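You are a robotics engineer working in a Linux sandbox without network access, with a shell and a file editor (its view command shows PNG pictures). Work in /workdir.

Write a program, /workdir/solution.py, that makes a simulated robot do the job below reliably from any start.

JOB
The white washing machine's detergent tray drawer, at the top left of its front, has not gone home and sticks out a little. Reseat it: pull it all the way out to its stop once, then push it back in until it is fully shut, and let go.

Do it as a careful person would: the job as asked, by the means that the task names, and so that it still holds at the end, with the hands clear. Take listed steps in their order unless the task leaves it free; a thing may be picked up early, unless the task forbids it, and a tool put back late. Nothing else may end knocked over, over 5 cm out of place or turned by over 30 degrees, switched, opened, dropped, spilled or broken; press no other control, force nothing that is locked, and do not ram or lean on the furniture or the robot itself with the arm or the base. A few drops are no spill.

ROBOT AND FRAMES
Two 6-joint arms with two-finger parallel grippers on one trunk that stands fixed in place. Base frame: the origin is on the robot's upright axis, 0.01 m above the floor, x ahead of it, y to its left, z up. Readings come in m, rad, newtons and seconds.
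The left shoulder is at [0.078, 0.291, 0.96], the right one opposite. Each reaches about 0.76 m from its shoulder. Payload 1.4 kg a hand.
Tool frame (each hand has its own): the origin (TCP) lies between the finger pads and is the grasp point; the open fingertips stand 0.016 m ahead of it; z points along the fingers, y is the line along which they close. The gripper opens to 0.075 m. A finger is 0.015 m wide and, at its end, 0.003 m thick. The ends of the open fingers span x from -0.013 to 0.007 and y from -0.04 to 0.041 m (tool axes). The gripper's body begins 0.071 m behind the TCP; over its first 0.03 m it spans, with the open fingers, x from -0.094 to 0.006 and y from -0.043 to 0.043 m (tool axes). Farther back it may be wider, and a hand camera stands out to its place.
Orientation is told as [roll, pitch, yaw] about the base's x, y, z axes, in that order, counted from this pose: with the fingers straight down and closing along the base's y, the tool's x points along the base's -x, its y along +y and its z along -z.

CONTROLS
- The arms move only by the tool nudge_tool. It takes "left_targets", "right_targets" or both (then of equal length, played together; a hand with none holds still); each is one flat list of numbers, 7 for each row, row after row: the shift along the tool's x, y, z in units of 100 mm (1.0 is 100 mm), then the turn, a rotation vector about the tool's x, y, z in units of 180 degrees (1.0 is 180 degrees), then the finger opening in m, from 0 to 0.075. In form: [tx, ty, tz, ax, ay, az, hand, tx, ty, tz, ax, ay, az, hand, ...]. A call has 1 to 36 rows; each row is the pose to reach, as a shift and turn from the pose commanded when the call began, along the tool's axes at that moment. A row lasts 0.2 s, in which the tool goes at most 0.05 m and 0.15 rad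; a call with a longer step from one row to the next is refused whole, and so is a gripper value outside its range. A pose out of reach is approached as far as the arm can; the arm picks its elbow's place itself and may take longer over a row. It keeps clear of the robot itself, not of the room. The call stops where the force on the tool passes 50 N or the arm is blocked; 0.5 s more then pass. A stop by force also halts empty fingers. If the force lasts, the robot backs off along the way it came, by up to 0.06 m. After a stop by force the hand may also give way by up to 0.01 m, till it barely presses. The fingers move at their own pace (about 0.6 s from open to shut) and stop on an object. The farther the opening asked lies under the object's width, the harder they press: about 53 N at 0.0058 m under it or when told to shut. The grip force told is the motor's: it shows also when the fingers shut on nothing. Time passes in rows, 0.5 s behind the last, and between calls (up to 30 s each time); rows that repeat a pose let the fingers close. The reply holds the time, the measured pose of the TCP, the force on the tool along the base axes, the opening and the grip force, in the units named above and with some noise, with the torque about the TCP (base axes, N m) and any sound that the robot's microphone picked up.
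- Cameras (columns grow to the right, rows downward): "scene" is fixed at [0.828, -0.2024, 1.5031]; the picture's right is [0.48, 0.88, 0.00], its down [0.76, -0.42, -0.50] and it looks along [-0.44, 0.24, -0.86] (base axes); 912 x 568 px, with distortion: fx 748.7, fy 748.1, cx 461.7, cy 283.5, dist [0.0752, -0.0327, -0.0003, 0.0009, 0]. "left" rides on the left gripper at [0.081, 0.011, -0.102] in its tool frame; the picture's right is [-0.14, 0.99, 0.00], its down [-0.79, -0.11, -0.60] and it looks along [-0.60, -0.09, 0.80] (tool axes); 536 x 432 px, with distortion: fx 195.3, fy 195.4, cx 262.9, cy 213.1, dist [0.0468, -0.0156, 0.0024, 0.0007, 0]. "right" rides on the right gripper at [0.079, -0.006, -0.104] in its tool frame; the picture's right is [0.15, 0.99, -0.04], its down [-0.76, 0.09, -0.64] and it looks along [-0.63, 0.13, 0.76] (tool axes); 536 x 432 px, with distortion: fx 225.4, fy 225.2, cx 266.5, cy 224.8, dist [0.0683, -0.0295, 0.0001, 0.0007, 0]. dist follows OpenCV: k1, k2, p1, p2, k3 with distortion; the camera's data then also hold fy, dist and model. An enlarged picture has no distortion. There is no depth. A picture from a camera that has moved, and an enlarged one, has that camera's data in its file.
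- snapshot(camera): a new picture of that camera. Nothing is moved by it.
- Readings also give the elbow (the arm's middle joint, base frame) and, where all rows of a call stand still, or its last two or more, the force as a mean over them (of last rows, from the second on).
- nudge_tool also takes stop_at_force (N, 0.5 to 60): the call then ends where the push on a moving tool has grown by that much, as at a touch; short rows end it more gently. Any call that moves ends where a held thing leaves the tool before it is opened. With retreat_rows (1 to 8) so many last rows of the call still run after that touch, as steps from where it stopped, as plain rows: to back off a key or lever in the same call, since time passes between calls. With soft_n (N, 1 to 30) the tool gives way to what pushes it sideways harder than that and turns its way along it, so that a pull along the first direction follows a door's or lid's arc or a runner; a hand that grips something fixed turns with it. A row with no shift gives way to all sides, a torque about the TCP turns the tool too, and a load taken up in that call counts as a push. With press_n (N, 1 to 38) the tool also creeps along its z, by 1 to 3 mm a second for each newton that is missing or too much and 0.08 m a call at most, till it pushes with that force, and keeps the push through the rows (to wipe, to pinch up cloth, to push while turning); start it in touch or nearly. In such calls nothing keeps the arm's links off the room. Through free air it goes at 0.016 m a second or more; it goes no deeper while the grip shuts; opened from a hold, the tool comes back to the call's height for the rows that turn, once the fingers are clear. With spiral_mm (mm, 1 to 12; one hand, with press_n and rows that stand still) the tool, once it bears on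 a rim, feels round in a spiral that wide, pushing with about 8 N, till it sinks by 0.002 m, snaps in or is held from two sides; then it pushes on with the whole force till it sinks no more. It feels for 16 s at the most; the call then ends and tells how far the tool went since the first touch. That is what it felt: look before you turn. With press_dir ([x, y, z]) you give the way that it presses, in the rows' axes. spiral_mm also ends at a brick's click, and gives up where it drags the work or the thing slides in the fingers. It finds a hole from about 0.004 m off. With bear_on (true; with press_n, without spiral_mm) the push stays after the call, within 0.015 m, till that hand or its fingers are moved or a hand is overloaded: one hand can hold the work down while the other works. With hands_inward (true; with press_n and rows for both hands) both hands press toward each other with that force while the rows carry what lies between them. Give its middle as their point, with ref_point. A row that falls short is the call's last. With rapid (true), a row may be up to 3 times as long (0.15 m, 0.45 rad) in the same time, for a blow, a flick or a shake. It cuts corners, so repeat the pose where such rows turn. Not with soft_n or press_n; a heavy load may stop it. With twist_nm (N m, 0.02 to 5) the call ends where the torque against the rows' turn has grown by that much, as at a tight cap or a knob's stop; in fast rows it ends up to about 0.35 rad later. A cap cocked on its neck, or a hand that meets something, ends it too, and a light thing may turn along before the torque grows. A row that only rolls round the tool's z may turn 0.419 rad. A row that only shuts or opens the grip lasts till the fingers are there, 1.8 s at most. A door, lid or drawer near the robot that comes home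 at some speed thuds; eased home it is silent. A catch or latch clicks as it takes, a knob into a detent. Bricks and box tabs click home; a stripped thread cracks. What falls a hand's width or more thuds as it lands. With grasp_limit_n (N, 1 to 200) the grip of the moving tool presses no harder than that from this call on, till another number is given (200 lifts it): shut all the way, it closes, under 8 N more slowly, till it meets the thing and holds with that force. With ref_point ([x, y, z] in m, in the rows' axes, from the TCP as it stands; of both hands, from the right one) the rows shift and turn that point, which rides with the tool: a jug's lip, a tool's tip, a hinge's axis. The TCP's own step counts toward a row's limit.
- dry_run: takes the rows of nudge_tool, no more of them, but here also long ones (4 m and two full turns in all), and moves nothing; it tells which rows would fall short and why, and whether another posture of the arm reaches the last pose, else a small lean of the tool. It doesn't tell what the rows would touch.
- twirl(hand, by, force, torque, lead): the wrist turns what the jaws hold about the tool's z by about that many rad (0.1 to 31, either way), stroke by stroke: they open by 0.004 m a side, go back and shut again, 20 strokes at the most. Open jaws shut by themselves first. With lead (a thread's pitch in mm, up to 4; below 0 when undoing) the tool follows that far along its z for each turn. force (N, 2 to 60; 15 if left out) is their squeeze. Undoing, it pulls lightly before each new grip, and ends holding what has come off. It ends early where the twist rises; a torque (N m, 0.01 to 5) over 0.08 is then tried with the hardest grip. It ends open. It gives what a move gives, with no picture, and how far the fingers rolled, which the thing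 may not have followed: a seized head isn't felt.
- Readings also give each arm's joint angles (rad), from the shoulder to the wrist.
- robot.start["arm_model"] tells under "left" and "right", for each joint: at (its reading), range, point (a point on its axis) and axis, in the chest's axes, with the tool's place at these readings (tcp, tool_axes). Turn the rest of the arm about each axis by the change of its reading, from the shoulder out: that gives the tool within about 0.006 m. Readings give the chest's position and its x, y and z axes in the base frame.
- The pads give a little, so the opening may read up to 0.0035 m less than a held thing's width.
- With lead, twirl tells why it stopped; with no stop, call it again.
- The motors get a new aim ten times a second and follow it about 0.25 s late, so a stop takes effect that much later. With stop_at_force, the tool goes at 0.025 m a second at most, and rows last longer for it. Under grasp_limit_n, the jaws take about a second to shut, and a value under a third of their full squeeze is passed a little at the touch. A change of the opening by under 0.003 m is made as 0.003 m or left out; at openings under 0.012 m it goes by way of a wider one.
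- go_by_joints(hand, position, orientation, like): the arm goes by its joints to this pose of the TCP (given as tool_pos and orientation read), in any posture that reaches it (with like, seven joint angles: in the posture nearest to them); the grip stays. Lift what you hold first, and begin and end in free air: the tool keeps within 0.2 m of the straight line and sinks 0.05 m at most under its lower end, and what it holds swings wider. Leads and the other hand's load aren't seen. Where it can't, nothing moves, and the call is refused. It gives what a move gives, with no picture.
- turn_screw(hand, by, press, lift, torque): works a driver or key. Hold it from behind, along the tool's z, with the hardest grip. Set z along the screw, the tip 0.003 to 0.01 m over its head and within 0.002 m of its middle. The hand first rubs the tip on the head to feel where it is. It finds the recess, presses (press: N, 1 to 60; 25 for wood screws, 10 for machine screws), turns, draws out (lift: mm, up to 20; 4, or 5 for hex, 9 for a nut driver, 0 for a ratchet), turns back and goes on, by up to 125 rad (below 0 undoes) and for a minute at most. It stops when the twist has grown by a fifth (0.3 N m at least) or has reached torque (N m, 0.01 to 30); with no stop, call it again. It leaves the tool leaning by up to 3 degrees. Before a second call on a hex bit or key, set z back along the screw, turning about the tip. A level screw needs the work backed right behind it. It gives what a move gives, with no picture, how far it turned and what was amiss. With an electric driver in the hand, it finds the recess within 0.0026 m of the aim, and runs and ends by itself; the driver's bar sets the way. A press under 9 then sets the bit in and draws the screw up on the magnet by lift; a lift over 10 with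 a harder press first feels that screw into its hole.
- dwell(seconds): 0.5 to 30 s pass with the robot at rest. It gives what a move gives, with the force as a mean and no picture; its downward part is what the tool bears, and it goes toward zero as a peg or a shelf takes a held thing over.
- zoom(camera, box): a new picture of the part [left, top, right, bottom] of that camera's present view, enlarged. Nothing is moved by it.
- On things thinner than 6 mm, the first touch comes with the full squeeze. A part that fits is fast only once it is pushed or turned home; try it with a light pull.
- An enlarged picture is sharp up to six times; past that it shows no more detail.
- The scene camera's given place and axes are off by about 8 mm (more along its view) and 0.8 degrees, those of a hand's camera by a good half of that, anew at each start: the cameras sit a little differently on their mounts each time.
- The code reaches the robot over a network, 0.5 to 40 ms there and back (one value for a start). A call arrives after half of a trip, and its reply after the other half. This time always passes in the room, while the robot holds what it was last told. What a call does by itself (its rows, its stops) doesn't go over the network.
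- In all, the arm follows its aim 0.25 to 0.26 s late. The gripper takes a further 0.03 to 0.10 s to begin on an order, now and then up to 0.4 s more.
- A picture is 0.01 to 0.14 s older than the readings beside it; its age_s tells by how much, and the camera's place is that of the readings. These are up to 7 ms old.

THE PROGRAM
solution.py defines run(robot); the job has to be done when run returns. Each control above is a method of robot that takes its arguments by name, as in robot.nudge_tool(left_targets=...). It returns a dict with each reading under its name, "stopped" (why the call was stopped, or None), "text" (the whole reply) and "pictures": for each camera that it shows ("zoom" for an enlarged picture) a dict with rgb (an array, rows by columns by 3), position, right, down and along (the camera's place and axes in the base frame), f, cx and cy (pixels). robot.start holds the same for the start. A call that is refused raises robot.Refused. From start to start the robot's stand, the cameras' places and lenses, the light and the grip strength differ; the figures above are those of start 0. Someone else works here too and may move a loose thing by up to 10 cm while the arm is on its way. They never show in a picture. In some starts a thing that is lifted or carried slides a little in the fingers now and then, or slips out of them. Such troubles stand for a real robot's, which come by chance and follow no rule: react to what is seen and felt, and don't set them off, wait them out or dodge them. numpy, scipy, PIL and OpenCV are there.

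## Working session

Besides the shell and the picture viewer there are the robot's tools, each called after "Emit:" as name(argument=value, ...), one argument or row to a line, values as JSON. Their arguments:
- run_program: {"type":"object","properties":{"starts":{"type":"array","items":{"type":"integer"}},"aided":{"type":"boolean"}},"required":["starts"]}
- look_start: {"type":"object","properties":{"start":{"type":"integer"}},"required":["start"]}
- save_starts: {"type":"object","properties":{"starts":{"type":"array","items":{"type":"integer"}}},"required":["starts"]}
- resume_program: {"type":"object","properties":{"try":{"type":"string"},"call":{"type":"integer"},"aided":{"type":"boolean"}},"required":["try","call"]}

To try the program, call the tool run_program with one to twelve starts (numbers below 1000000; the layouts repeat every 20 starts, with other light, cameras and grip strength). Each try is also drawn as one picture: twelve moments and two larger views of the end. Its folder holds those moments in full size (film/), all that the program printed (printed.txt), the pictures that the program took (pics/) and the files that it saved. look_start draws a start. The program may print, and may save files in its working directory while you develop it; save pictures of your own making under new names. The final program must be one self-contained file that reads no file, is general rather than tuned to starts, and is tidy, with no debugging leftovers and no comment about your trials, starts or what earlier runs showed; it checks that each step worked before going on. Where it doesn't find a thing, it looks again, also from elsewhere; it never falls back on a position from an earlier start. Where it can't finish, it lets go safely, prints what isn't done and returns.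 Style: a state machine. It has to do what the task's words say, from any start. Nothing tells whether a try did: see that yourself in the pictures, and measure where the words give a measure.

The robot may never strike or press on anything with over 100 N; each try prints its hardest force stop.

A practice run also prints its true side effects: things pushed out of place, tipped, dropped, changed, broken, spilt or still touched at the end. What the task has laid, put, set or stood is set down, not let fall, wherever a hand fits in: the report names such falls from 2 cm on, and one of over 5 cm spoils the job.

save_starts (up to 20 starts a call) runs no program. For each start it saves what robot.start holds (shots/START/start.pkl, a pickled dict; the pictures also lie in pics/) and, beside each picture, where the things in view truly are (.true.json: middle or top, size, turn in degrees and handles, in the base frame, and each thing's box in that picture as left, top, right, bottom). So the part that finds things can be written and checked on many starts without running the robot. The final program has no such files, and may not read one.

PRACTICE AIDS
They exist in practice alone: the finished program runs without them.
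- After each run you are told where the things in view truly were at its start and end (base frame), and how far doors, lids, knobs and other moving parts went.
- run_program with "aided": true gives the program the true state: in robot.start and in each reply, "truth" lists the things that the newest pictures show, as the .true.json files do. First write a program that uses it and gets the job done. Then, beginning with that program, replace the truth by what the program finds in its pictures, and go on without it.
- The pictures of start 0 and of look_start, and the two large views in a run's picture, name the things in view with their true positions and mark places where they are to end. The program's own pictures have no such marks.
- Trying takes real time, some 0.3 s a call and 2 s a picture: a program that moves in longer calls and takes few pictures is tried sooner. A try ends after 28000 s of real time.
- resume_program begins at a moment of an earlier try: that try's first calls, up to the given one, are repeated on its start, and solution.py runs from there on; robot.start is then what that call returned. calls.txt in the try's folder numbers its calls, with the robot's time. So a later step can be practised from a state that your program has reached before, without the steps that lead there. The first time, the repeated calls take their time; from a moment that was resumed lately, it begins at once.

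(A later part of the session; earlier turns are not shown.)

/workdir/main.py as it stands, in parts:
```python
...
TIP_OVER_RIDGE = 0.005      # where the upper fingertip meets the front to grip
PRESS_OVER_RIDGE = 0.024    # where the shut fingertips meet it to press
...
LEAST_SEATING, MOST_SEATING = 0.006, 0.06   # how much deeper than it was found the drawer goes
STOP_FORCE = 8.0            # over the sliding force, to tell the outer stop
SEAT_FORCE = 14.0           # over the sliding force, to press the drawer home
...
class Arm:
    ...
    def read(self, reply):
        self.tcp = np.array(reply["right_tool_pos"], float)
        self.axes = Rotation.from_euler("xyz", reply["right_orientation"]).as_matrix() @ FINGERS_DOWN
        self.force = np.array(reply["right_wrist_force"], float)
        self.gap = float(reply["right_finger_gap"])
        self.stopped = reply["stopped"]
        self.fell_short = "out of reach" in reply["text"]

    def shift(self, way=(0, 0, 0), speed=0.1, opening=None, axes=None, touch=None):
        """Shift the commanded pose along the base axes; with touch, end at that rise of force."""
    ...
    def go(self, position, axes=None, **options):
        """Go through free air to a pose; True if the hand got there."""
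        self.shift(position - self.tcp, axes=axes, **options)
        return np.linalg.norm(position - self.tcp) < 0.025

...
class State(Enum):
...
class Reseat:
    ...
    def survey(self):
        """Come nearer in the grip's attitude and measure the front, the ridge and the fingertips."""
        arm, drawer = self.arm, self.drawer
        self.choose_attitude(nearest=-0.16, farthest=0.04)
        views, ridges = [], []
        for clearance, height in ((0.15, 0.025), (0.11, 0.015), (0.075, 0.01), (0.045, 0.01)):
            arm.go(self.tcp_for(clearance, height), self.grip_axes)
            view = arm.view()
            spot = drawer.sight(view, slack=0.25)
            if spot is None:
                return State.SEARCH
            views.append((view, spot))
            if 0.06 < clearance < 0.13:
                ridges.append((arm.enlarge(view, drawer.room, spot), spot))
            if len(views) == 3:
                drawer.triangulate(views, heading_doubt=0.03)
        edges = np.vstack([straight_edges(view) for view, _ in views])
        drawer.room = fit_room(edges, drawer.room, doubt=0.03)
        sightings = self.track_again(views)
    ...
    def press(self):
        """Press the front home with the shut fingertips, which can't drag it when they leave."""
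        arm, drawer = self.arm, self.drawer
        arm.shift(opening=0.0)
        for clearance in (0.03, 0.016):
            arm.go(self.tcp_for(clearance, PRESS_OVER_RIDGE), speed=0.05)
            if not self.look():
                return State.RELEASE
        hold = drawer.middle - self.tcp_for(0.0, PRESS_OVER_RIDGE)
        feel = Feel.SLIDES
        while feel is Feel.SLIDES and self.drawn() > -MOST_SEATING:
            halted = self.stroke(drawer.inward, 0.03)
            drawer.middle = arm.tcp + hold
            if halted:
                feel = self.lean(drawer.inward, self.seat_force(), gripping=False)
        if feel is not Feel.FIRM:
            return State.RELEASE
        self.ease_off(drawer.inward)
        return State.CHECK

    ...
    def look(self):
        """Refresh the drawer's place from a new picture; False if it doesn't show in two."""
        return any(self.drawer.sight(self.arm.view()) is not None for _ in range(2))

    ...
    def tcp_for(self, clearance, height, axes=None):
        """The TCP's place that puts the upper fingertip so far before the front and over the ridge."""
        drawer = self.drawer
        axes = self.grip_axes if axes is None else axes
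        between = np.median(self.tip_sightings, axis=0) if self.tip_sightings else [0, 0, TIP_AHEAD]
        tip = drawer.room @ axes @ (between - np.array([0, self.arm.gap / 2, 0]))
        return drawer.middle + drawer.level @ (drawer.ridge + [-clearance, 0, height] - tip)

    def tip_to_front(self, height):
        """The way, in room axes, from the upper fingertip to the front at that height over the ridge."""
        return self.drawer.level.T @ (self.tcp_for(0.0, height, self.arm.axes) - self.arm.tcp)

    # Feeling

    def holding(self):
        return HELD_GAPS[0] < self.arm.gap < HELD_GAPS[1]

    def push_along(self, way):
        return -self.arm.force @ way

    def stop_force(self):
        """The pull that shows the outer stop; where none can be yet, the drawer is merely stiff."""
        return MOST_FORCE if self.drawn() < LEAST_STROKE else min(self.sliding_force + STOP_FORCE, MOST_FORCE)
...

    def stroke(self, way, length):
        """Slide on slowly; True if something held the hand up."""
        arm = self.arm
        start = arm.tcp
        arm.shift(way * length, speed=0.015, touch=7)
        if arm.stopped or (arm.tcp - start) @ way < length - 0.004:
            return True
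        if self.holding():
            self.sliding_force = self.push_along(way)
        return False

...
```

```bash
cd /workdir && sed -n 295,500p main.py
```

```text
    """Tool axes with the fingers one above the other, pointing along heading and pitch down."""
    ahead = np.array([np.cos(heading), np.sin(heading), 0.0])
    z = ahead * np.cos(pitch) - UP * np.sin(pitch)
    y = -ahead * np.sin(pitch) - UP * np.cos(pitch)
    return np.column_stack([np.cross(y, z), y, z])


class Arm:
    """The right arm: its latest readings, its moves, its reach and its camera."""

    def __init__(self, robot):
        self.robot = robot
        self.model = {key: np.array(value, float) for key, value in robot.start["arm_model"]["right"].items()}
        self.chest = np.array(robot.start["chest position"], float)
        self.chest_axes = np.array(robot.start["chest axes"], float).T
        self.read(robot.start)
        self.opening = min(self.gap, 0.075)

    def read(self, reply):
        self.tcp = np.array(reply["right_tool_pos"], float)
        self.axes = Rotation.from_euler("xyz", reply["right_orientation"]).as_matrix() @ FINGERS_DOWN
        self.force = np.array(reply["right_wrist_force"], float)
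        self.gap = float(reply["right_finger_gap"])
        self.stopped = reply["stopped"]
        self.fell_short = "out of reach" in reply["text"]

    def shift(self, way=(0, 0, 0), speed=0.1, opening=None, axes=None, touch=None):
        """Shift the commanded pose along the base axes; with touch, end at that rise of force."""
        if opening is not None:
            self.opening = opening
        way = self.axes.T @ np.asarray(way, float)
        twist = np.zeros(3) if axes is None else turn_vector(self.axes.T @ axes)
        count = max(np.linalg.norm(way) / (speed * ROW_SECONDS), np.linalg.norm(twist) / 0.12, 1)
        count = min(int(np.ceil(count)), MOST_ROWS)
        shares = np.minimum(np.arange(1, count + 3) / count, 1)
        rows = np.column_stack([np.outer(shares, way * 10), np.outer(shares, twist / np.pi),
                                np.full(len(shares), self.opening)])
        options = {} if touch is None else {"stop_at_force": float(touch)}
        self.read(self.robot.nudge_tool(right_targets=rows.ravel().tolist(), **options))

    def go(self, position, axes=None, **options):
        """Go through free air to a pose; True if the hand got there."""
        self.shift(position - self.tcp, axes=axes, **options)
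        return np.linalg.norm(position - self.tcp) < 0.025

    def view(self):
        picture = self.robot.snapshot(camera="right")["pictures"]["right"]
        return View(picture, self.tcp, self.axes, self.gap)

    def enlarge(self, view, room, spot):
        """An enlarged picture of the lettering at a spot of the view, and of what is under it."""
        corners = sight_lines(spot[:2] + [0, 0.45 * spot[2]], 2.2 * spot[2], (2, 2))
        pixels = view.pixels(corners.reshape(-1, 3) @ room @ view.axes)
        size = np.array(view.gray.shape[::-1])
        low = np.clip(pixels.min(axis=0), 0, size - 40)
        high = np.clip(pixels.max(axis=0), low + 40, size)
        picture = self.robot.zoom(camera="right", box=[int(v) for v in (*low, *high)])["pictures"]["zoom"]
        return View(picture, self.tcp, self.axes, self.gap)

    def shoulder(self):
        """The point on the shoulder's upright axis at the height of the chest."""
        return self.chest + self.chest_axes @ (self.model["point"][0] * [1, 1, 0])

    def pose_at(self, joints):
        model = self.model
        turned, moved = np.eye(3), np.zeros(3)
        for step, point in zip(turn(model["axis"] * (joints - model["at"])[:, None]), model["point"]):
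            moved = moved + turned @ (point - step @ point)
            turned = turned @ step
        return (self.chest + self.chest_axes @ (turned @ model["tcp"] + moved),
                self.chest_axes @ turned @ model["tool_axes"].T)

    def shortfall(self, position, axes):
        """By how much the arm misses a pose if every joint keeps clear of its ends."""
        low, high = self.model["range"].T
        free = high > low
        margin = np.array([0.1, 0.05, 0.0, 0.15, 0.07, 0.1, 0.05])
        bounds = (low + margin)[free], (high - margin)[free]

        def miss(angles):
            joints = self.model["at"].copy()
            joints[free] = angles
            place, turned = self.pose_at(joints)
            return np.r_[place - position, 0.2 * turn_vector(turned @ axes.T)]

        guess = np.clip(self.model["at"][free], bounds[0] + 0.01, bounds[1] - 0.01)
        return np.linalg.norm(least_squares(miss, guess, bounds=bounds, max_nfev=40).fun)


class Drawer:
    """What the camera has told of the drawer's front."""

    def __init__(self, room, pattern):
        self.room = room                # turns read base axes into true room axes
        self.pattern = pattern
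        self.heading = np.arctan2(room[0, 1], room[0, 0])
        self.print_length = None
        self.middle = None              # of the lettering, in the frame of the arm's readings
        self.ridge = None               # middle of its upper edge, from that middle, in room axes

    @property
    def level(self):
        """Turns a way in room axes into a way for the TCP."""
        return turn(self.heading * UP)

    @property
    def inward(self):
        return self.level[:, 0]

    def from_tcp(self, view, spot, print_length):
        """The way from the TCP to the lettering's middle, in room axes."""
        return self.room @ view.axes @ view.eye + np.array([1, -spot[0], -spot[1]]) * print_length / spot[2]

    def expected_spot(self, view):
        ahead, left, up = self.level.T @ (self.middle - view.tcp) - self.room @ view.axes @ view.eye
        return np.array([-left, -up, self.print_length]) / max(ahead, 0.05)

    def sight(self, view, slack=0.12):
        """Find the lettering in a view and note its place; returns its spot or None."""
        spot = track_print(view, self.room, self.pattern, self.expected_spot(view), slack)
        if spot is None:
            tracked = (track_print(view, self.room, self.pattern, other, 0.2)
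                       for other in print_candidates(view, self.room)[:3])
            spot = next((found for found in tracked if found is not None), None)
        if spot is not None:
            self.middle = view.tcp + self.level @ self.from_tcp(view, spot, self.print_length)
        return spot

    def triangulate(self, sightings, heading_doubt):
        """Fit the lettering's length and the runner's heading to (view, spot) pairs; returns the worst miss."""
        def places(x):
            return np.array([view.tcp + turn(x[0] * UP) @ self.from_tcp(view, spot, x[1])
                             for view, spot in sightings])

        def misses(x):
            return ((places(x) - places(x).mean(axis=0)) * [1, 1, 0.3]).ravel()

        fit = least_squares(lambda x: np.r_[misses(x) / 0.001, (x[0] - self.heading) / heading_doubt],
                            [self.heading, 0.1]).x
        self.heading, self.print_length = fit
        self.middle = places(fit)[-1]
        return np.abs(misses(fit)).max()


class State(Enum):
    SEARCH = auto()
    SURVEY = auto()
    REACH = auto()
    GRIP = auto()
    PULL = auto()
    PUSH = auto()
    RELEASE = auto()
    PRESS = auto()
    CHECK = auto()
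    WITHDRAW = auto()
    END = auto()


class Feel(Enum):
    SLIDES = auto()
    FIRM = auto()
    LOST = auto()


class Unable(Exception):
    """The job can't go on; the text tells why."""


class Reseat:
    """The state machine. Each state's method does its step, checks it and returns the next state."""

    MOST_VISITS = {State.SEARCH: 2 * len(LOOKS), State.SURVEY: 5, State.REACH: 7, State.PRESS: 4}

    def __init__(self, robot):
        self.robot = robot
        self.arm = Arm(robot)
        self.visits = dict.fromkeys(State, 0)
        self.drawer = None
        self.grip_axes = None
        self.tip_sightings = []
        self.found_at = None        # the lettering's place before the drawer was touched
        self.slipped_at = None      # how far out the drawer stood when it last pulled free of the grip
        self.sliding_force = 6.0
        self.missed_grips = 0
        self.pulled_out = False
        self.shut = False

    def run(self):
        state = State.SEARCH
        while state is not State.END:
            self.visits[state] += 1
            try:
                if self.visits[state] > self.MOST_VISITS.get(state, np.inf):
                    raise Unable(f"the step '{state.name.lower()}' failed again and again")
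                state = getattr(self, state.name.lower())()
            except (Unable, self.robot.Refused, ValueError, cv2.error) as reason:
                print(f"Giving up: {reason}")
                state = State.END if state is State.WITHDRAW else State.WITHDRAW
        if not self.pulled_out:
            print("Not done: the drawer has not been pulled out to its stop.")
        if not self.shut:
            print("Not done: the drawer has not been shut.")
        else:
            print("Done: the drawer was pulled out to its stop and is shut.")

    # States
```

```bash
cd /workdir && cat runs/010_start0/dev.txt | cut -c1-200
```

```text
== search
  t 4.8 cmd [ 13.9 -75.6 -11.5] pos [ 360.8 -259.6  931.3] F [ 1.5 -0.2  1.2] gap 28.6 0.0216   
  t 9.6 cmd [ 61.8  58.9 -28.4] pos [ 418.1 -201.6  898.5] F [-2.6 -2.3  1.2] gap 28.6 0.0216   
  L 88.1 head 46.6 mid [679.6 -27.8 846.7] ridge [  0.   -0.5 -60.3] tips 0 [0. 0. 0.] att None
== survey
  t 12.8 cmd [137.  -71.1 -97.1] pos [ 281.7 -513.9  807.3] F [-1.2  2.   2.8] gap 28.6 0.0216   
  t 14.4 cmd [ 40.4  -0.5 -19. ] pos [ 322.1 -516.5  792.6] F [-2.3  1.5  2.4] gap 28.6 0.0216   
  t 15.9 cmd [36.2  5.  -9.6] pos [ 358.5 -511.7  785. ] F [-3.2  1.6  2.3] gap 28.6 0.0216   
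  t 17.4 cmd [34.8  2.2 -1.1] pos [ 378.  -520.4  783.9] F [-3.5  1.3  3.2] gap 28.6 0.0216   
  L 89.7 head 48.7 mid [681.9 -16.9 845.1] ridge [  0.   -3.5 -60.3] tips 4 [ 4.8 -2.1 13.5] att [ -0.6 -13.8]
== reach
  t 19.6 cmd [20.6  0.8 -5.3] pos [-41.7   0.7 -66.5] F [-3.5  1.7  2.6] gap 28.6 0.0216   
     look True tip [24.6  0.5 -1.4] drawn 0.0
  t 21.0 cmd [11.1  0.5 -1.1] pos [-31.    1.  -67.4] F [-3.7  0.5  2.3] gap 28.6 0.0216   
     look True tip [13.5 -0.1 -0.1] drawn 0.4
  t 22.4 cmd [ 6.1 -0.  -0.1] pos [-25.5   0.9 -68.5] F [-4.9  2.1  2.5] gap 28.6 0.0216   
     look True tip [7.9 0.  0.9] drawn 0.5
  t 23.6 cmd [3.6 0.  0.7] pos [-21.5   0.8 -67. ] F [-3.8  1.2  2.4] gap 28.6 0.0216   
     look True tip [ 4.1  0.2 -0.7] drawn 0.2
  t 24.8 cmd [ 3.  -0.  -0.5] pos [-18.4   0.6 -68.2] F [-4.   1.8  1.8] gap 28.6 0.0216   
     look True tip [1.  0.3 1. ] drawn 0.3
  t 26.0 cmd [ 3.  -0.   0.8] pos [-16.4   0.9 -68.3] F [-6.1  2.5  3.8] gap 28.6 0.021   
     look True tip [-0.3  0.1  1.1] drawn -0.4
== grip
  t 27.2 cmd [ 2. -0.  0.] pos [-15.1   1.  -67.8] F [-7.2  3.1  3.8] gap 20.4 0.0206   
  t 28.3 cmd [ 1. -0.  0.] pos [-13.4   0.5 -66.1] F [-7.2  2.1  3.3] gap 14.8 0.0195   
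== pull
  t 29.4 cmd [-3.  0.  0.] pos [-13.6   0.5 -65.9] F [-0.7 -0.7  0.1] gap 14.8 0.0195   
  t 30.6 cmd [-3.  0.  0.] pos [-14.4   0.3 -65.8] F [ 3.9 -2.4 -0.6] gap 14.8 0.0201   
  t 31.7 cmd [-3.  0.  0.] pos [-16.3  -0.1 -65.6] F [ 5.5 -2.9  0. ] gap 14.8 0.022   
  t 32.8 cmd [-3.  0.  0.] pos [-20.1  -0.3 -65.8] F [ 6.2 -3.7  0.1] gap 14.6 0.0254   
  t 34.0 cmd [-3.  0.  0.] pos [-23.1   0.1 -65.9] F [ 5.6 -2.9 -0.6] gap 14.6 0.0285   
  t 37.7 cmd [-40.  -0.   0.] pos [-62.4  -0.3 -66.3] F [ 5.7 -3.  -1. ] gap 14.6 0.0671   
  t 41.4 cmd [-40.  -0.   0.] pos [-102.5    0.   -66.6] F [ 4.8 -1.8 -0.6] gap 14.8 0.1066   
  t 45.1 cmd [-40.  -0.   0.] pos [-141.4    0.8  -67. ] F [ 5.4 -1.  -0.8] gap 14.8 0.1449   
  t 47.4 cmd [-40.  -0.   0.] pos [-157.6    1.9  -67. ] F [-0.9 -0.4 -0.1] gap 14.8 0.1617 the force on the tool changed by as  
  t 48.5 cmd [-3.  0.  0.] pos [-158.     1.4  -66.7] F [ 4.2 -1.4 -1.3] gap 14.8 0.1617   
  t 49.6 cmd [-3.  0.  0.] pos [-158.2    1.4  -66.5] F [ 7.3 -2.7 -0.5] gap 14.8 0.1617   
  t 50.8 cmd [-3.  0.  0.] pos [-158.5    1.3  -66.2] F [12.1 -3.9  0. ] gap 14.8 0.1617   
  t 51.9 cmd [-3.  0.  0.] pos [-159.2    1.6  -66.7] F [15.7 -5.8 -2.4] gap 14.8 0.1617   
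== push
  t 53.2 cmd [ 6.4 -0.   0. ] pos [-158.3    1.3  -66.6] F [ 8.  -4.1 -0.1] gap 14.8 0.1617   
  t 54.3 cmd [2.5 0.  0. ] pos [-158.1    1.4  -66.7] F [ 4.9 -2.6  0.5] gap 14.8 0.1617   
  t 55.5 cmd [ 1.5 -0.   0. ] pos [-158.     1.3  -66.9] F [ 2.6 -1.7  0.2] gap 14.8 0.1617   
  t 56.6 cmd [ 3. -0.  0.] pos [-157.5    2.3  -66.8] F [-0.9  0.8 -0.7] gap 14.8 0.1617   
  t 57.7 cmd [ 3. -0.  0.] pos [-156.5    3.2  -67.1] F [-3.5  2.6 -0.1] gap 14.8 0.1617   
  t 58.9 cmd [ 3. -0.  0.] pos [-155.4    3.6  -67.3] F [-4.6  2.9  1.4] gap 14.8 0.1607   
  t 60.0 cmd [ 3. -0.  0.] pos [-152.4    3.5  -67.1] F [-5.4  2.4  2.9] gap 14.8 0.1576   
  t 61.1 cmd [ 3. -0.  0.] pos [-149.2    3.5  -67.2] F [-5.9  2.8  1.4] gap 14.8 0.1546   
  t 64.8 cmd [40.  0.  0.] pos [-108.9    2.4  -66.7] F [-5.4  2.2  1.9] gap 14.8 0.1143   
  t 68.6 cmd [40.  0.  0.] pos [-68.7   1.3 -66.3] F [-5.7  3.3  1.5] gap 14.8 0.0742   
  t 72.3 cmd [40.  0.  0.] pos [-28.3   0.6 -66. ] F [-6.4  3.5  2.5] gap 14.8 0.0338   
  t 75.2 cmd [40.  0.  0.] pos [  2.3  -0.2 -65.1] F [ 3.5 -2.  -0.2] gap 14.6 0.0033  the force on the tool changed by a  
  t 76.3 cmd [ 3. -0.  0.] pos [  2.6   0.  -65.5] F [-4.1  1.   1.1] gap 14.6 0.0033   
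  t 77.5 cmd [ 3. -0.  0.] pos [  3.5  -0.1 -65.5] F [-9.9  3.5  2.7] gap 14.8 0.0026   
  t 78.6 cmd [ 3. -0.  0.] pos [  6.2  -0.1 -65.6] F [-10.6   4.1   3.4] gap 14.8 -0.0   thud
  t 79.7 cmd [ 3. -0.  0.] pos [  6.7  -0.4 -66.1] F [-21.6   7.8   6.4] gap 14.6 -0.0   
== release
  t 81.1 cmd [-8.  0.  0.] pos [  5.6  -0.2 -65.1] F [ 2.5 -2.1 -0.3] gap 14.6 0.0   
  t 82.4 cmd [0. 0. 0.] pos [  4.4   0.  -67.9] F [ 2.5 -0.4 -2.9] gap 20.7 -0.0   
  t 83.5 cmd [-3.  0.  0.] pos [  1.6   0.8 -70.8] F [ 4.9 -2.7 -2.1] gap 27.7 0.0   
  t 85.6 cmd [-43.  -0.   0.] pos [-42.7   1.4 -78.1] F [ 3.9 -1.9 -4. ] gap 27.7 0.0001   
  t 86.8 cmd [0. 0. 0.] pos [-42.7   1.4 -78.1] F [ 4.  -1.  -3.5] gap 27.7 0.0001   
     look True tip [46.  -2.4 12.2] drawn -20.3
== press
  t 88.2 cmd [0. 0. 0.] pos [-42.8   1.7 -78. ] F [ 3.7 -1.4 -3.9] gap 0.0 0.0001   
  t 90.1 cmd [19.5 -3.  44.3] pos [-27.   -2.  -33.3] F [-0.7 -0.4 -3.2] gap 0.0 0.0001   
     look True tip [ 34.8   2.8 -19.8] drawn -21.4
  t 91.5 cmd [18.8  2.7 -0.9] pos [ -3.2  -1.1 -10.4] F [-4.7  1.6  2.8] gap 0.0 0.0001   
     look False tip [ 11.    1.8 -43.2] drawn -21.4
== release
  t 93.1 cmd [-1.5  0.   0. ] pos [ -3.4  -1.2 -10.3] F [-1.4  0.2  2.6] gap 0.0 0.0001   
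  t 95.0 cmd [-33.9  -0.    0. ] pos [-39.6   2.1 -31.9] F [ 4.4 -1.5 -2.6] gap 0.0 0.0001   
  t 96.4 cmd [0. 0. 0.] pos [-39.2   1.9 -29.9] F [ 4.4 -1.6 -2.7] gap 28.0 0.0001   
     look True tip [ 42.7  -3.5 -36.8] drawn -20.4
== press
  t 97.8 cmd [0. 0. 0.] pos [-39.4   2.1 -29.9] F [ 2.6 -1.  -2.5] gap 0.0 0.0001   
  t 99.1 cmd [16.2 -4.  -4.4] pos [-21.9  -4.5 -15.6] F [-4.   1.8  2.8] gap 0.0 0.0001   
     look True tip [ 29.4   4.3 -39.3] drawn -21.1
  t 100.7 cmd [ 13.4   4.2 -19.9] pos [ -9.9   0.6 -39.5] F [-5.   2.9  3.6] gap 0.0 0.0001   
     look True tip [ 17.9  -0.2 -14.7] drawn -21.6
  t 102.9 cmd [30. -0.  0.] pos [  8.1  -2.  -38.1] F [-0.6  0.1 -0.7] gap 0.0 -0.0 the force on the tool changed by as  
  t 104.0 cmd [ 3. -0.  0.] pos [  8.6  -1.9 -38.5] F [-7.4  2.2  2.9] gap 0.0 -0.0   
  t 105.2 cmd [ 3. -0.  0.] pos [  9.   -1.6 -38.7] F [-15.    6.4   5. ] gap 0.0 -0.0   
  t 106.3 cmd [ 3. -0.  0.] pos [  9.1  -2.2 -39. ] F [-24.1   9.1   7.4] gap 0.0 -0.0   
  t 107.6 cmd [-8.  0.  0.] pos [  8.4  -2.3 -38.6] F [-1.3 -0.8  0.3] gap 0.0 -0.0   
== check
     look True tip [ -0.7   2.2 -14.7] drawn -21.3
  t 109.6 cmd [-45.  -0.   0.] pos [-36.9   1.1 -50.3] F [ 3.8 -2.1 -2.4] gap 0.0 -0.0   
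     look True tip [43.7 -2.6 -2.5] drawn -20.3
== withdraw
  t 111.8 cmd [-96.3  -0.   40. ] pos [-133.     0.9   -9.4] F [ 3.6 -1.2 -2.1] gap 28.0 -0.0   
```

View /workdir/runs/010_start7/film.png

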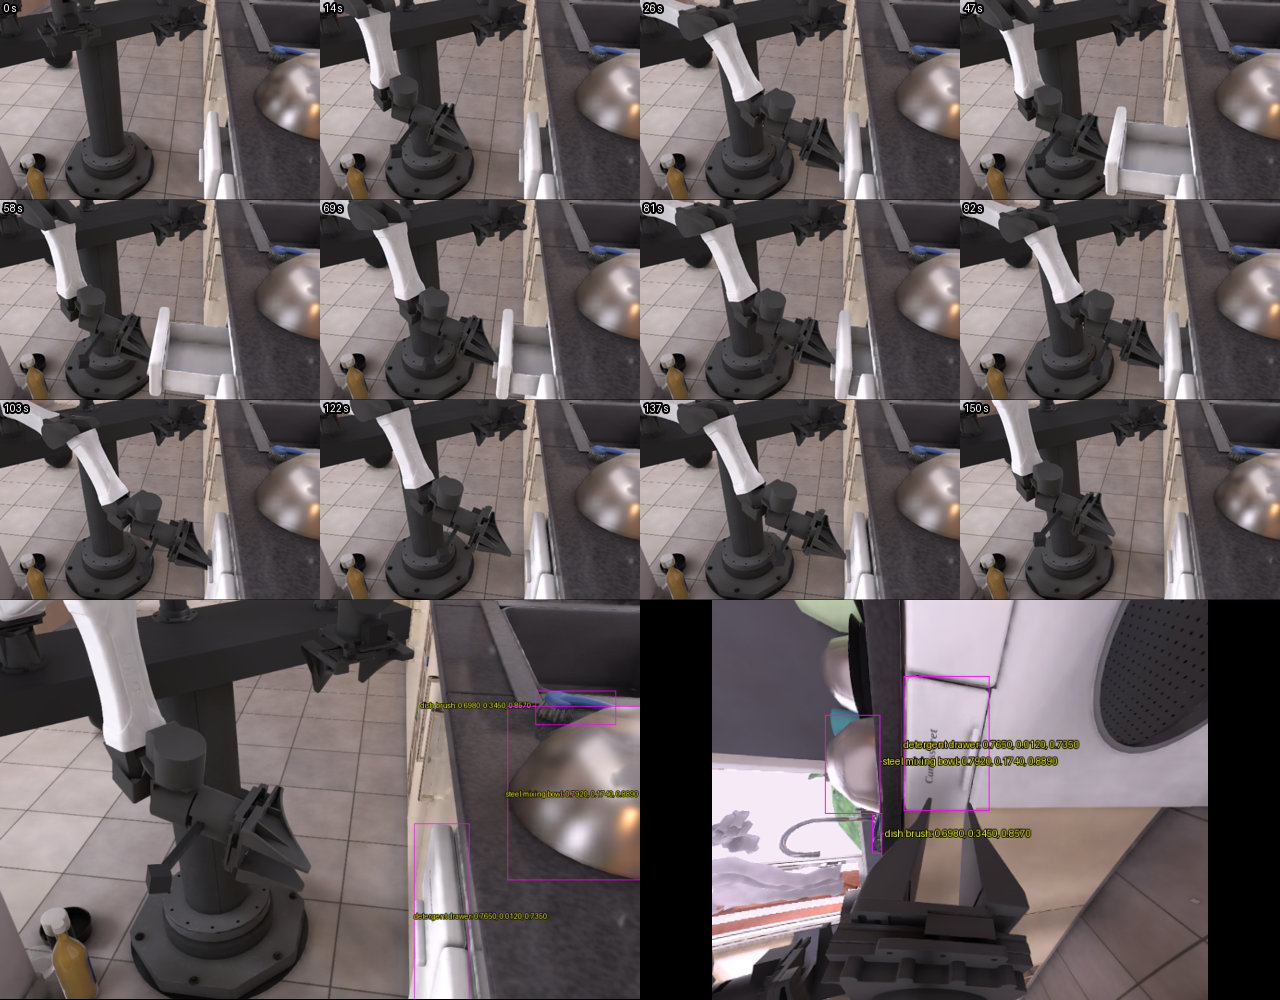

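```bash
cd /workdir && cp main.py main_v1.py && python - <<'EOF'
s = open('main.py').read()
def rep(a, b):
    global s
    assert s.count(a) == 1, a
    s = s.replace(a, b)

rep('''        arm, drawer = self.arm, self.drawer
        free_force = self.push_along(drawer.inward)
        for _ in range(25):
            ahead, left, up = self.tip_to_front(TIP_OVER_RIDGE)
            if ahead < 0.02 and abs(up) > 0.0045:
                arm.shift(drawer.level @ [ahead - 0.045, 0, 0])
                return State.REACH if self.look() else State.SEARCH
''', '''        arm, drawer = self.arm, self.drawer
        if not self.line_up(TIP_OVER_RIDGE):
            return State.RELEASE
        free_force = self.push_along(drawer.inward)
        for _ in range(25):
            ahead, left, up = self.tip_to_front(TIP_OVER_RIDGE)
            if ahead < 0.02 and abs(up) > 0.0045:
                return State.RELEASE
''')
rep('''        for clearance in (0.03, 0.016):
            arm.go(self.tcp_for(clearance, PRESS_OVER_RIDGE), speed=0.05)
            if not self.look():
                return State.RELEASE
        hold = drawer.middle - self.tcp_for(0.0, PRESS_OVER_RIDGE)
''', '''        if not self.line_up(PRESS_OVER_RIDGE):
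            return State.RELEASE
        hold = drawer.middle - self.tcp_for(0.0, PRESS_OVER_RIDGE)
''')
rep('''    # Feeling

''', '''    def line_up(self, height):
        """Bring the upper fingertip before the front at that height over the ridge; True if it is there.

        The joints' friction lifts or drops the hand when it reverses, so each try ends going forward.
        """
        arm, drawer = self.arm, self.drawer
        aside = np.zeros(2)
        for _ in range(4):
            arm.shift(drawer.level @ np.r_[self.tip_to_front(height)[0] - 0.05, aside], speed=0.05)
            arm.shift(0.018 * drawer.inward, speed=0.03)
            if not self.look():
                return False
            aside = self.tip_to_front(height)[1:]
            if abs(aside[0]) < 0.01 and abs(aside[1]) < 0.006:
                return True
        return False

    # Feeling

''')
rep('''    def stroke(self, way, length):
        """Slide on slowly; True if something held the hand up."""
        arm = self.arm
        start = arm.tcp
        arm.shift(way * length, speed=0.015, touch=7)
''', '''    def stroke(self, way, length):
        """Slide on slowly; True if something held the hand up."""
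        arm = self.arm
        start = arm.tcp
        arm.shift(way * length, speed=0.015, touch=PUSH_TOUCH if way @ self.drawer.inward > 0 else PULL_TOUCH)
''')
rep('''STOP_FORCE = 8.0 ''', '''PULL_TOUCH, PUSH_TOUCH = 7.0, 11.0          # rises of force that end a stroke
STOP_FORCE = 8.0 ''')
open('main.py', 'w').write(s)
EOF
cat main.py devlog.py > solution.py && python -c "import solution"
```

```text
(no output)
```

Emit:
run_program(
  starts=[100,101,102,103,104,105,106,107,108,109],
  aided=true,
)

```text
start 100: the program ran to its end; ended at 116 s after 89 calls; force stops 0; side effects: none; picture: runs/011_start100/film.png
truly, at the start (base frame, m): detergent drawer middle [0.713, 0.022, 0.827], slid to 0.0216 (shut 0.0, open 0.162); dish brush middle [0.678, 0.472, 0.965], turned -123.0 degrees
truly, at the end (base frame, m): detergent drawer middle [0.728, 0.038, 0.827], slid to -0.0 (shut 0.0, open 0.162); washing machine programme dial middle [0.873, -0.183, 0.833], turned to 0.0 degrees (shut 0.0, open 300.0); steel mixing bowl middle [0.717, 0.213, 1.001], turned -143.0 degrees; sponge middle [0.977, -0.108, 0.962]
truly, parts that move: detergent drawer slides from 0 (shut) to 162 (open) mm: 21.6 at the start, -0 to 161.7 on the way, -0 at the end; washing machine programme dial turns from 0 (shut) to 300 (open) degrees: 0 at the start, 0 to 0 on the way, 0 at the end
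The drawer met its stop after 0.146 m.
The drawer is home, 0.021 m deeper than it was found.
Done: the drawer was pulled out to its stop and is shut.

start 101: the program ran to its end; ended at 119 s after 95 calls; force stops 0; side effects: none; picture: runs/011_start101/film.png
truly, at the start (base frame, m): detergent drawer middle [0.714, -0.064, 0.733], slid to 0.019 (shut 0.0, open 0.143); dish brush middle [0.704, 0.347, 0.855], turned -124.0 degrees
truly, at the end (base frame, m): detergent drawer middle [0.728, -0.051, 0.733], slid to -0.0 (shut 0.0, open 0.143); steel mixing bowl middle [0.787, 0.121, 0.886], turned -128.0 degrees; dish brush middle [0.704, 0.347, 0.855], turned -124.0 degrees
truly, parts that move: detergent drawer slides from 0 (shut) to 143 (open) mm: 19 at the start, -0 to 142.6 on the way, -0 at the end; right sink cupboard door turns from 0 (shut) to 88 (open) degrees: 0 at the start, 0 to 0 on the way, 0 at the end
The drawer met its stop after 0.129 m.
The drawer is home, 0.018 m deeper than it was found.
Done: the drawer was pulled out to its stop and is shut.

start 102: the program ran to its end; ended at 122 s after 97 calls; force stops 0; side effects: none; picture: runs/011_start102/film.png
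truly, at the start (base frame, m): detergent drawer middle [0.57, 0.067, 0.823], slid to 0.0212 (shut 0.0, open 0.159); dish brush middle [0.568, 0.51, 0.959], turned -123.0 degrees; washing machine programme dial middle [0.71, -0.147, 0.829], turned to 0.0 degrees (shut 0.0, open 300.0); steel mixing bowl middle [0.58, 0.26, 0.994], turned -106.0 degrees
truly, at the end (base frame, m): detergent drawer middle [0.586, 0.081, 0.823], slid to -0.0 (shut 0.0, open 0.159); dish brush middle [0.568, 0.51, 0.959], turned -123.0 degrees; washing machine programme dial middle [0.71, -0.147, 0.829], turned to 0.0 degrees (shut 0.0, open 300.0); steel mixing bowl middle [0.58, 0.26, 0.994], turned -106.0 degrees
truly, parts that move: detergent drawer slides from 0 (shut) to 159 (open) mm: 21.2 at the start, 0 to 158.9 on the way, -0 at the end; washing machine programme dial turns from 0 (shut) to 300 (open) degrees: 0 at the start, 0 to 0 on the way, 0 at the end
The drawer met its stop after 0.144 m.
The drawer is home, 0.021 m deeper than it was found.
Done: the drawer was pulled out to its stop and is shut.

start 103: the program ran to its end; ended at 107 s after 84 calls; force stops 0; side effects: none; picture: runs/011_start103/film.png
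truly, at the start (base frame, m): detergent drawer middle [0.714, -0.006, 0.727], slid to 0.0188 (shut 0.0, open 0.141); dish brush middle [0.645, 0.335, 0.848], turned -148.0 degrees; steel mixing bowl middle [0.759, 0.228, 0.879], turned -102.0 degrees; right sink cupboard door middle [0.48, 0.233, 0.441], turned to 0.0 degrees (shut 0.0, open 88.0)
truly, at the end (base frame, m): detergent drawer middle [0.726, 0.008, 0.727], slid to -0.0 (shut 0.0, open 0.141); dish brush middle [0.645, 0.335, 0.848], turned -148.0 degrees; steel mixing bowl middle [0.759, 0.228, 0.879], turned -102.0 degrees; right sink cupboard door middle [0.48, 0.233, 0.441], turned to 0.0 degrees (shut 0.0, open 88.0)
truly, parts that move: detergent drawer slides from 0 (shut) to 141 (open) mm: 18.8 at the start, -0 to 141.3 on the way, -0 at the end; right sink cupboard door turns from 0 (shut) to 88 (open) degrees: 0 at the start, 0 to 0 on the way, 0 at the end
The drawer met its stop after 0.129 m.
The drawer is home, 0.018 m deeper than it was found.
Done: the drawer was pulled out to its stop and is shut.

start 104: the program ran to its end; ended at 119 s after 93 calls; force stops 0; side effects: none; picture: runs/011_start104/film.png
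truly, at the start (base frame, m): detergent drawer middle [0.682, -0.064, 0.734], slid to 0.0189 (shut 0.0, open 0.142); dish brush middle [0.697, 0.319, 0.855], turned -135.0 degrees; kitchen tap spout middle [0.719, 0.598, 1.136], turned to 0.0 degrees (shut 0.0, open 60.0)
truly, at the end (base frame, m): 
truly, parts that move: detergent drawer slides from 0 (shut) to 142 (open) mm: 18.9 at the start, 18.9 to 18.9 on the way, 18.9 at the end; kitchen tap spout turns from 0 (shut) to 60 (open) degrees: 0 at the start, 0 to 0 on the way, 0 at the end
The drawer met its stop after 0.131 m.
The drawer is home, 0.018 m deeper than it was found.
Done: the drawer was pulled out to its stop and is shut.

start 105: the program ran to its end; ended at 107 s after 84 calls; force stops 0; side effects: none; picture: runs/011_start105/film.png
truly, at the start (base frame, m): detergent drawer middle [0.719, 0.024, 0.73], slid to 0.019 (shut 0.0, open 0.142); dish brush middle [0.661, 0.444, 0.851], turned -131.0 degrees; kitchen tap spout middle [0.627, 0.683, 1.134], turned to 0.0 degrees (shut 0.0, open 60.0); kitchen tap lever middle [0.716, 0.683, 0.903], turned to -0.0 degrees (shut 0.0, open 40.0); sugar jar middle [0.793, 0.459, 0.88], turned -102.0 degrees
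truly, at the end (base frame, m): 
truly, parts that move: detergent drawer slides from 0 (shut) to 142 (open) mm: 19 at the start, 19 to 142.4 on the way, 138.2 at the end; kitchen tap spout turns from 0 (shut) to 60 (open) degrees: 0 at the start, 0 to 0 on the way, 0 at the end; kitchen tap lever turns from 0 (shut) to 40 (open) degrees: -0 at the start, -0 to -0 on the way, -0 at the end; washing machine programme dial turns from 0 (shut) to 300 (open) degrees: 0 at the start, 0 to 0 on the way, 0 at the end
The drawer met its stop after 0.131 m.
The drawer is home, 0.018 m deeper than it was found.
Done: the drawer was pulled out to its stop and is shut.

start 106: the program ran to its end; ended at 109 s after 85 calls; force stops 0; side effects: none; picture: runs/011_start106/film.png
truly, at the start (base frame, m): 
truly, at the end (base frame, m): 
The drawer met its stop after 0.143 m.
The drawer is home, 0.016 m deeper than it was found.
Done: the drawer was pulled out to its stop and is shut.

start 107: the program ran to its end; ended at 111 s after 85 calls; force stops 1, the hardest at 55 N; side effects: none; picture: runs/011_start107/film.png
truly, at the start (base frame, m): detergent drawer middle [0.752, -0.003, 0.735], slid to 0.0191 (shut 0.0, open 0.143); dish brush middle [0.698, 0.345, 0.857], turned -152.0 degrees
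truly, at the end (base frame, m): detergent drawer middle [0.765, 0.012, 0.735], slid to 0.0 (shut 0.0, open 0.143); sponge middle [0.991, -0.081, 0.854]; steel mixing bowl middle [0.792, 0.174, 0.889], turned -94.0 degrees; dish brush middle [0.698, 0.345, 0.857], turned -152.0 degrees
truly, parts that move: detergent drawer slides from 0 (shut) to 143 (open) mm: 19.1 at the start, -0 to 142.9 on the way, 0 at the end; washing machine programme dial turns from 0 (shut) to 300 (open) degrees: -0 at the start, -0 to -0 on the way, -0 at the end; right sink cupboard door turns from 0 (shut) to 88 (open) degrees: 0 at the start, 0 to 0 on the way, 0 at the end
The drawer met its stop after 0.130 m.
The drawer is home, 0.018 m deeper than it was found.
Done: the drawer was pulled out to its stop and is shut.

start 108: the program ran to its end; ended at 111 s after 88 calls; force stops 0; side effects: none; picture: runs/011_start108/film.png
truly, at the start (base frame, m): detergent drawer middle [0.682, -0.012, 0.809], slid to 0.0207 (shut 0.0, open 0.156); dish brush middle [0.662, 0.379, 0.942], turned -131.0 degrees
truly, at the end (base frame, m): 
truly, parts that move: detergent drawer slides from 0 (shut) to 156 (open) mm: 20.7 at the start, 20.7 to 155.5 on the way, 147.4 at the end; washing machine programme dial turns from 0 (shut) to 300 (open) degrees: 0 at the start, 0 to 0 on the way, 0 at the end
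The drawer met its stop after 0.142 m.
The drawer is home, 0.016 m deeper than it was found.
Done: the drawer was pulled out to its stop and is shut.

start 109: the program ran to its end; ended at 111 s after 86 calls; force stops 0; side effects: none; picture: runs/011_start109/film.png
truly, at the start (base frame, m): detergent drawer middle [0.72, -0.024, 0.815], slid to 0.0212 (shut 0.0, open 0.159)
truly, at the end (base frame, m): detergent drawer middle [0.735, -0.009, 0.815], slid to 0.0 (shut 0.0, open 0.159); steel mixing bowl middle [0.774, 0.221, 0.987], turned -124.0 degrees
truly, parts that move: detergent drawer slides from 0 (shut) to 159 (open) mm: 21.2 at the start, 0 to 158.8 on the way, 0 at the end; washing machine power key slides from 0 (shut) to 3 (open) mm: -0 at the start, -0 to -0 on the way, -0 at the end
The drawer met its stop after 0.143 m.
The drawer is home, 0.020 m deeper than it was found.
Done: the drawer was pulled out to its stop and is shut.
```

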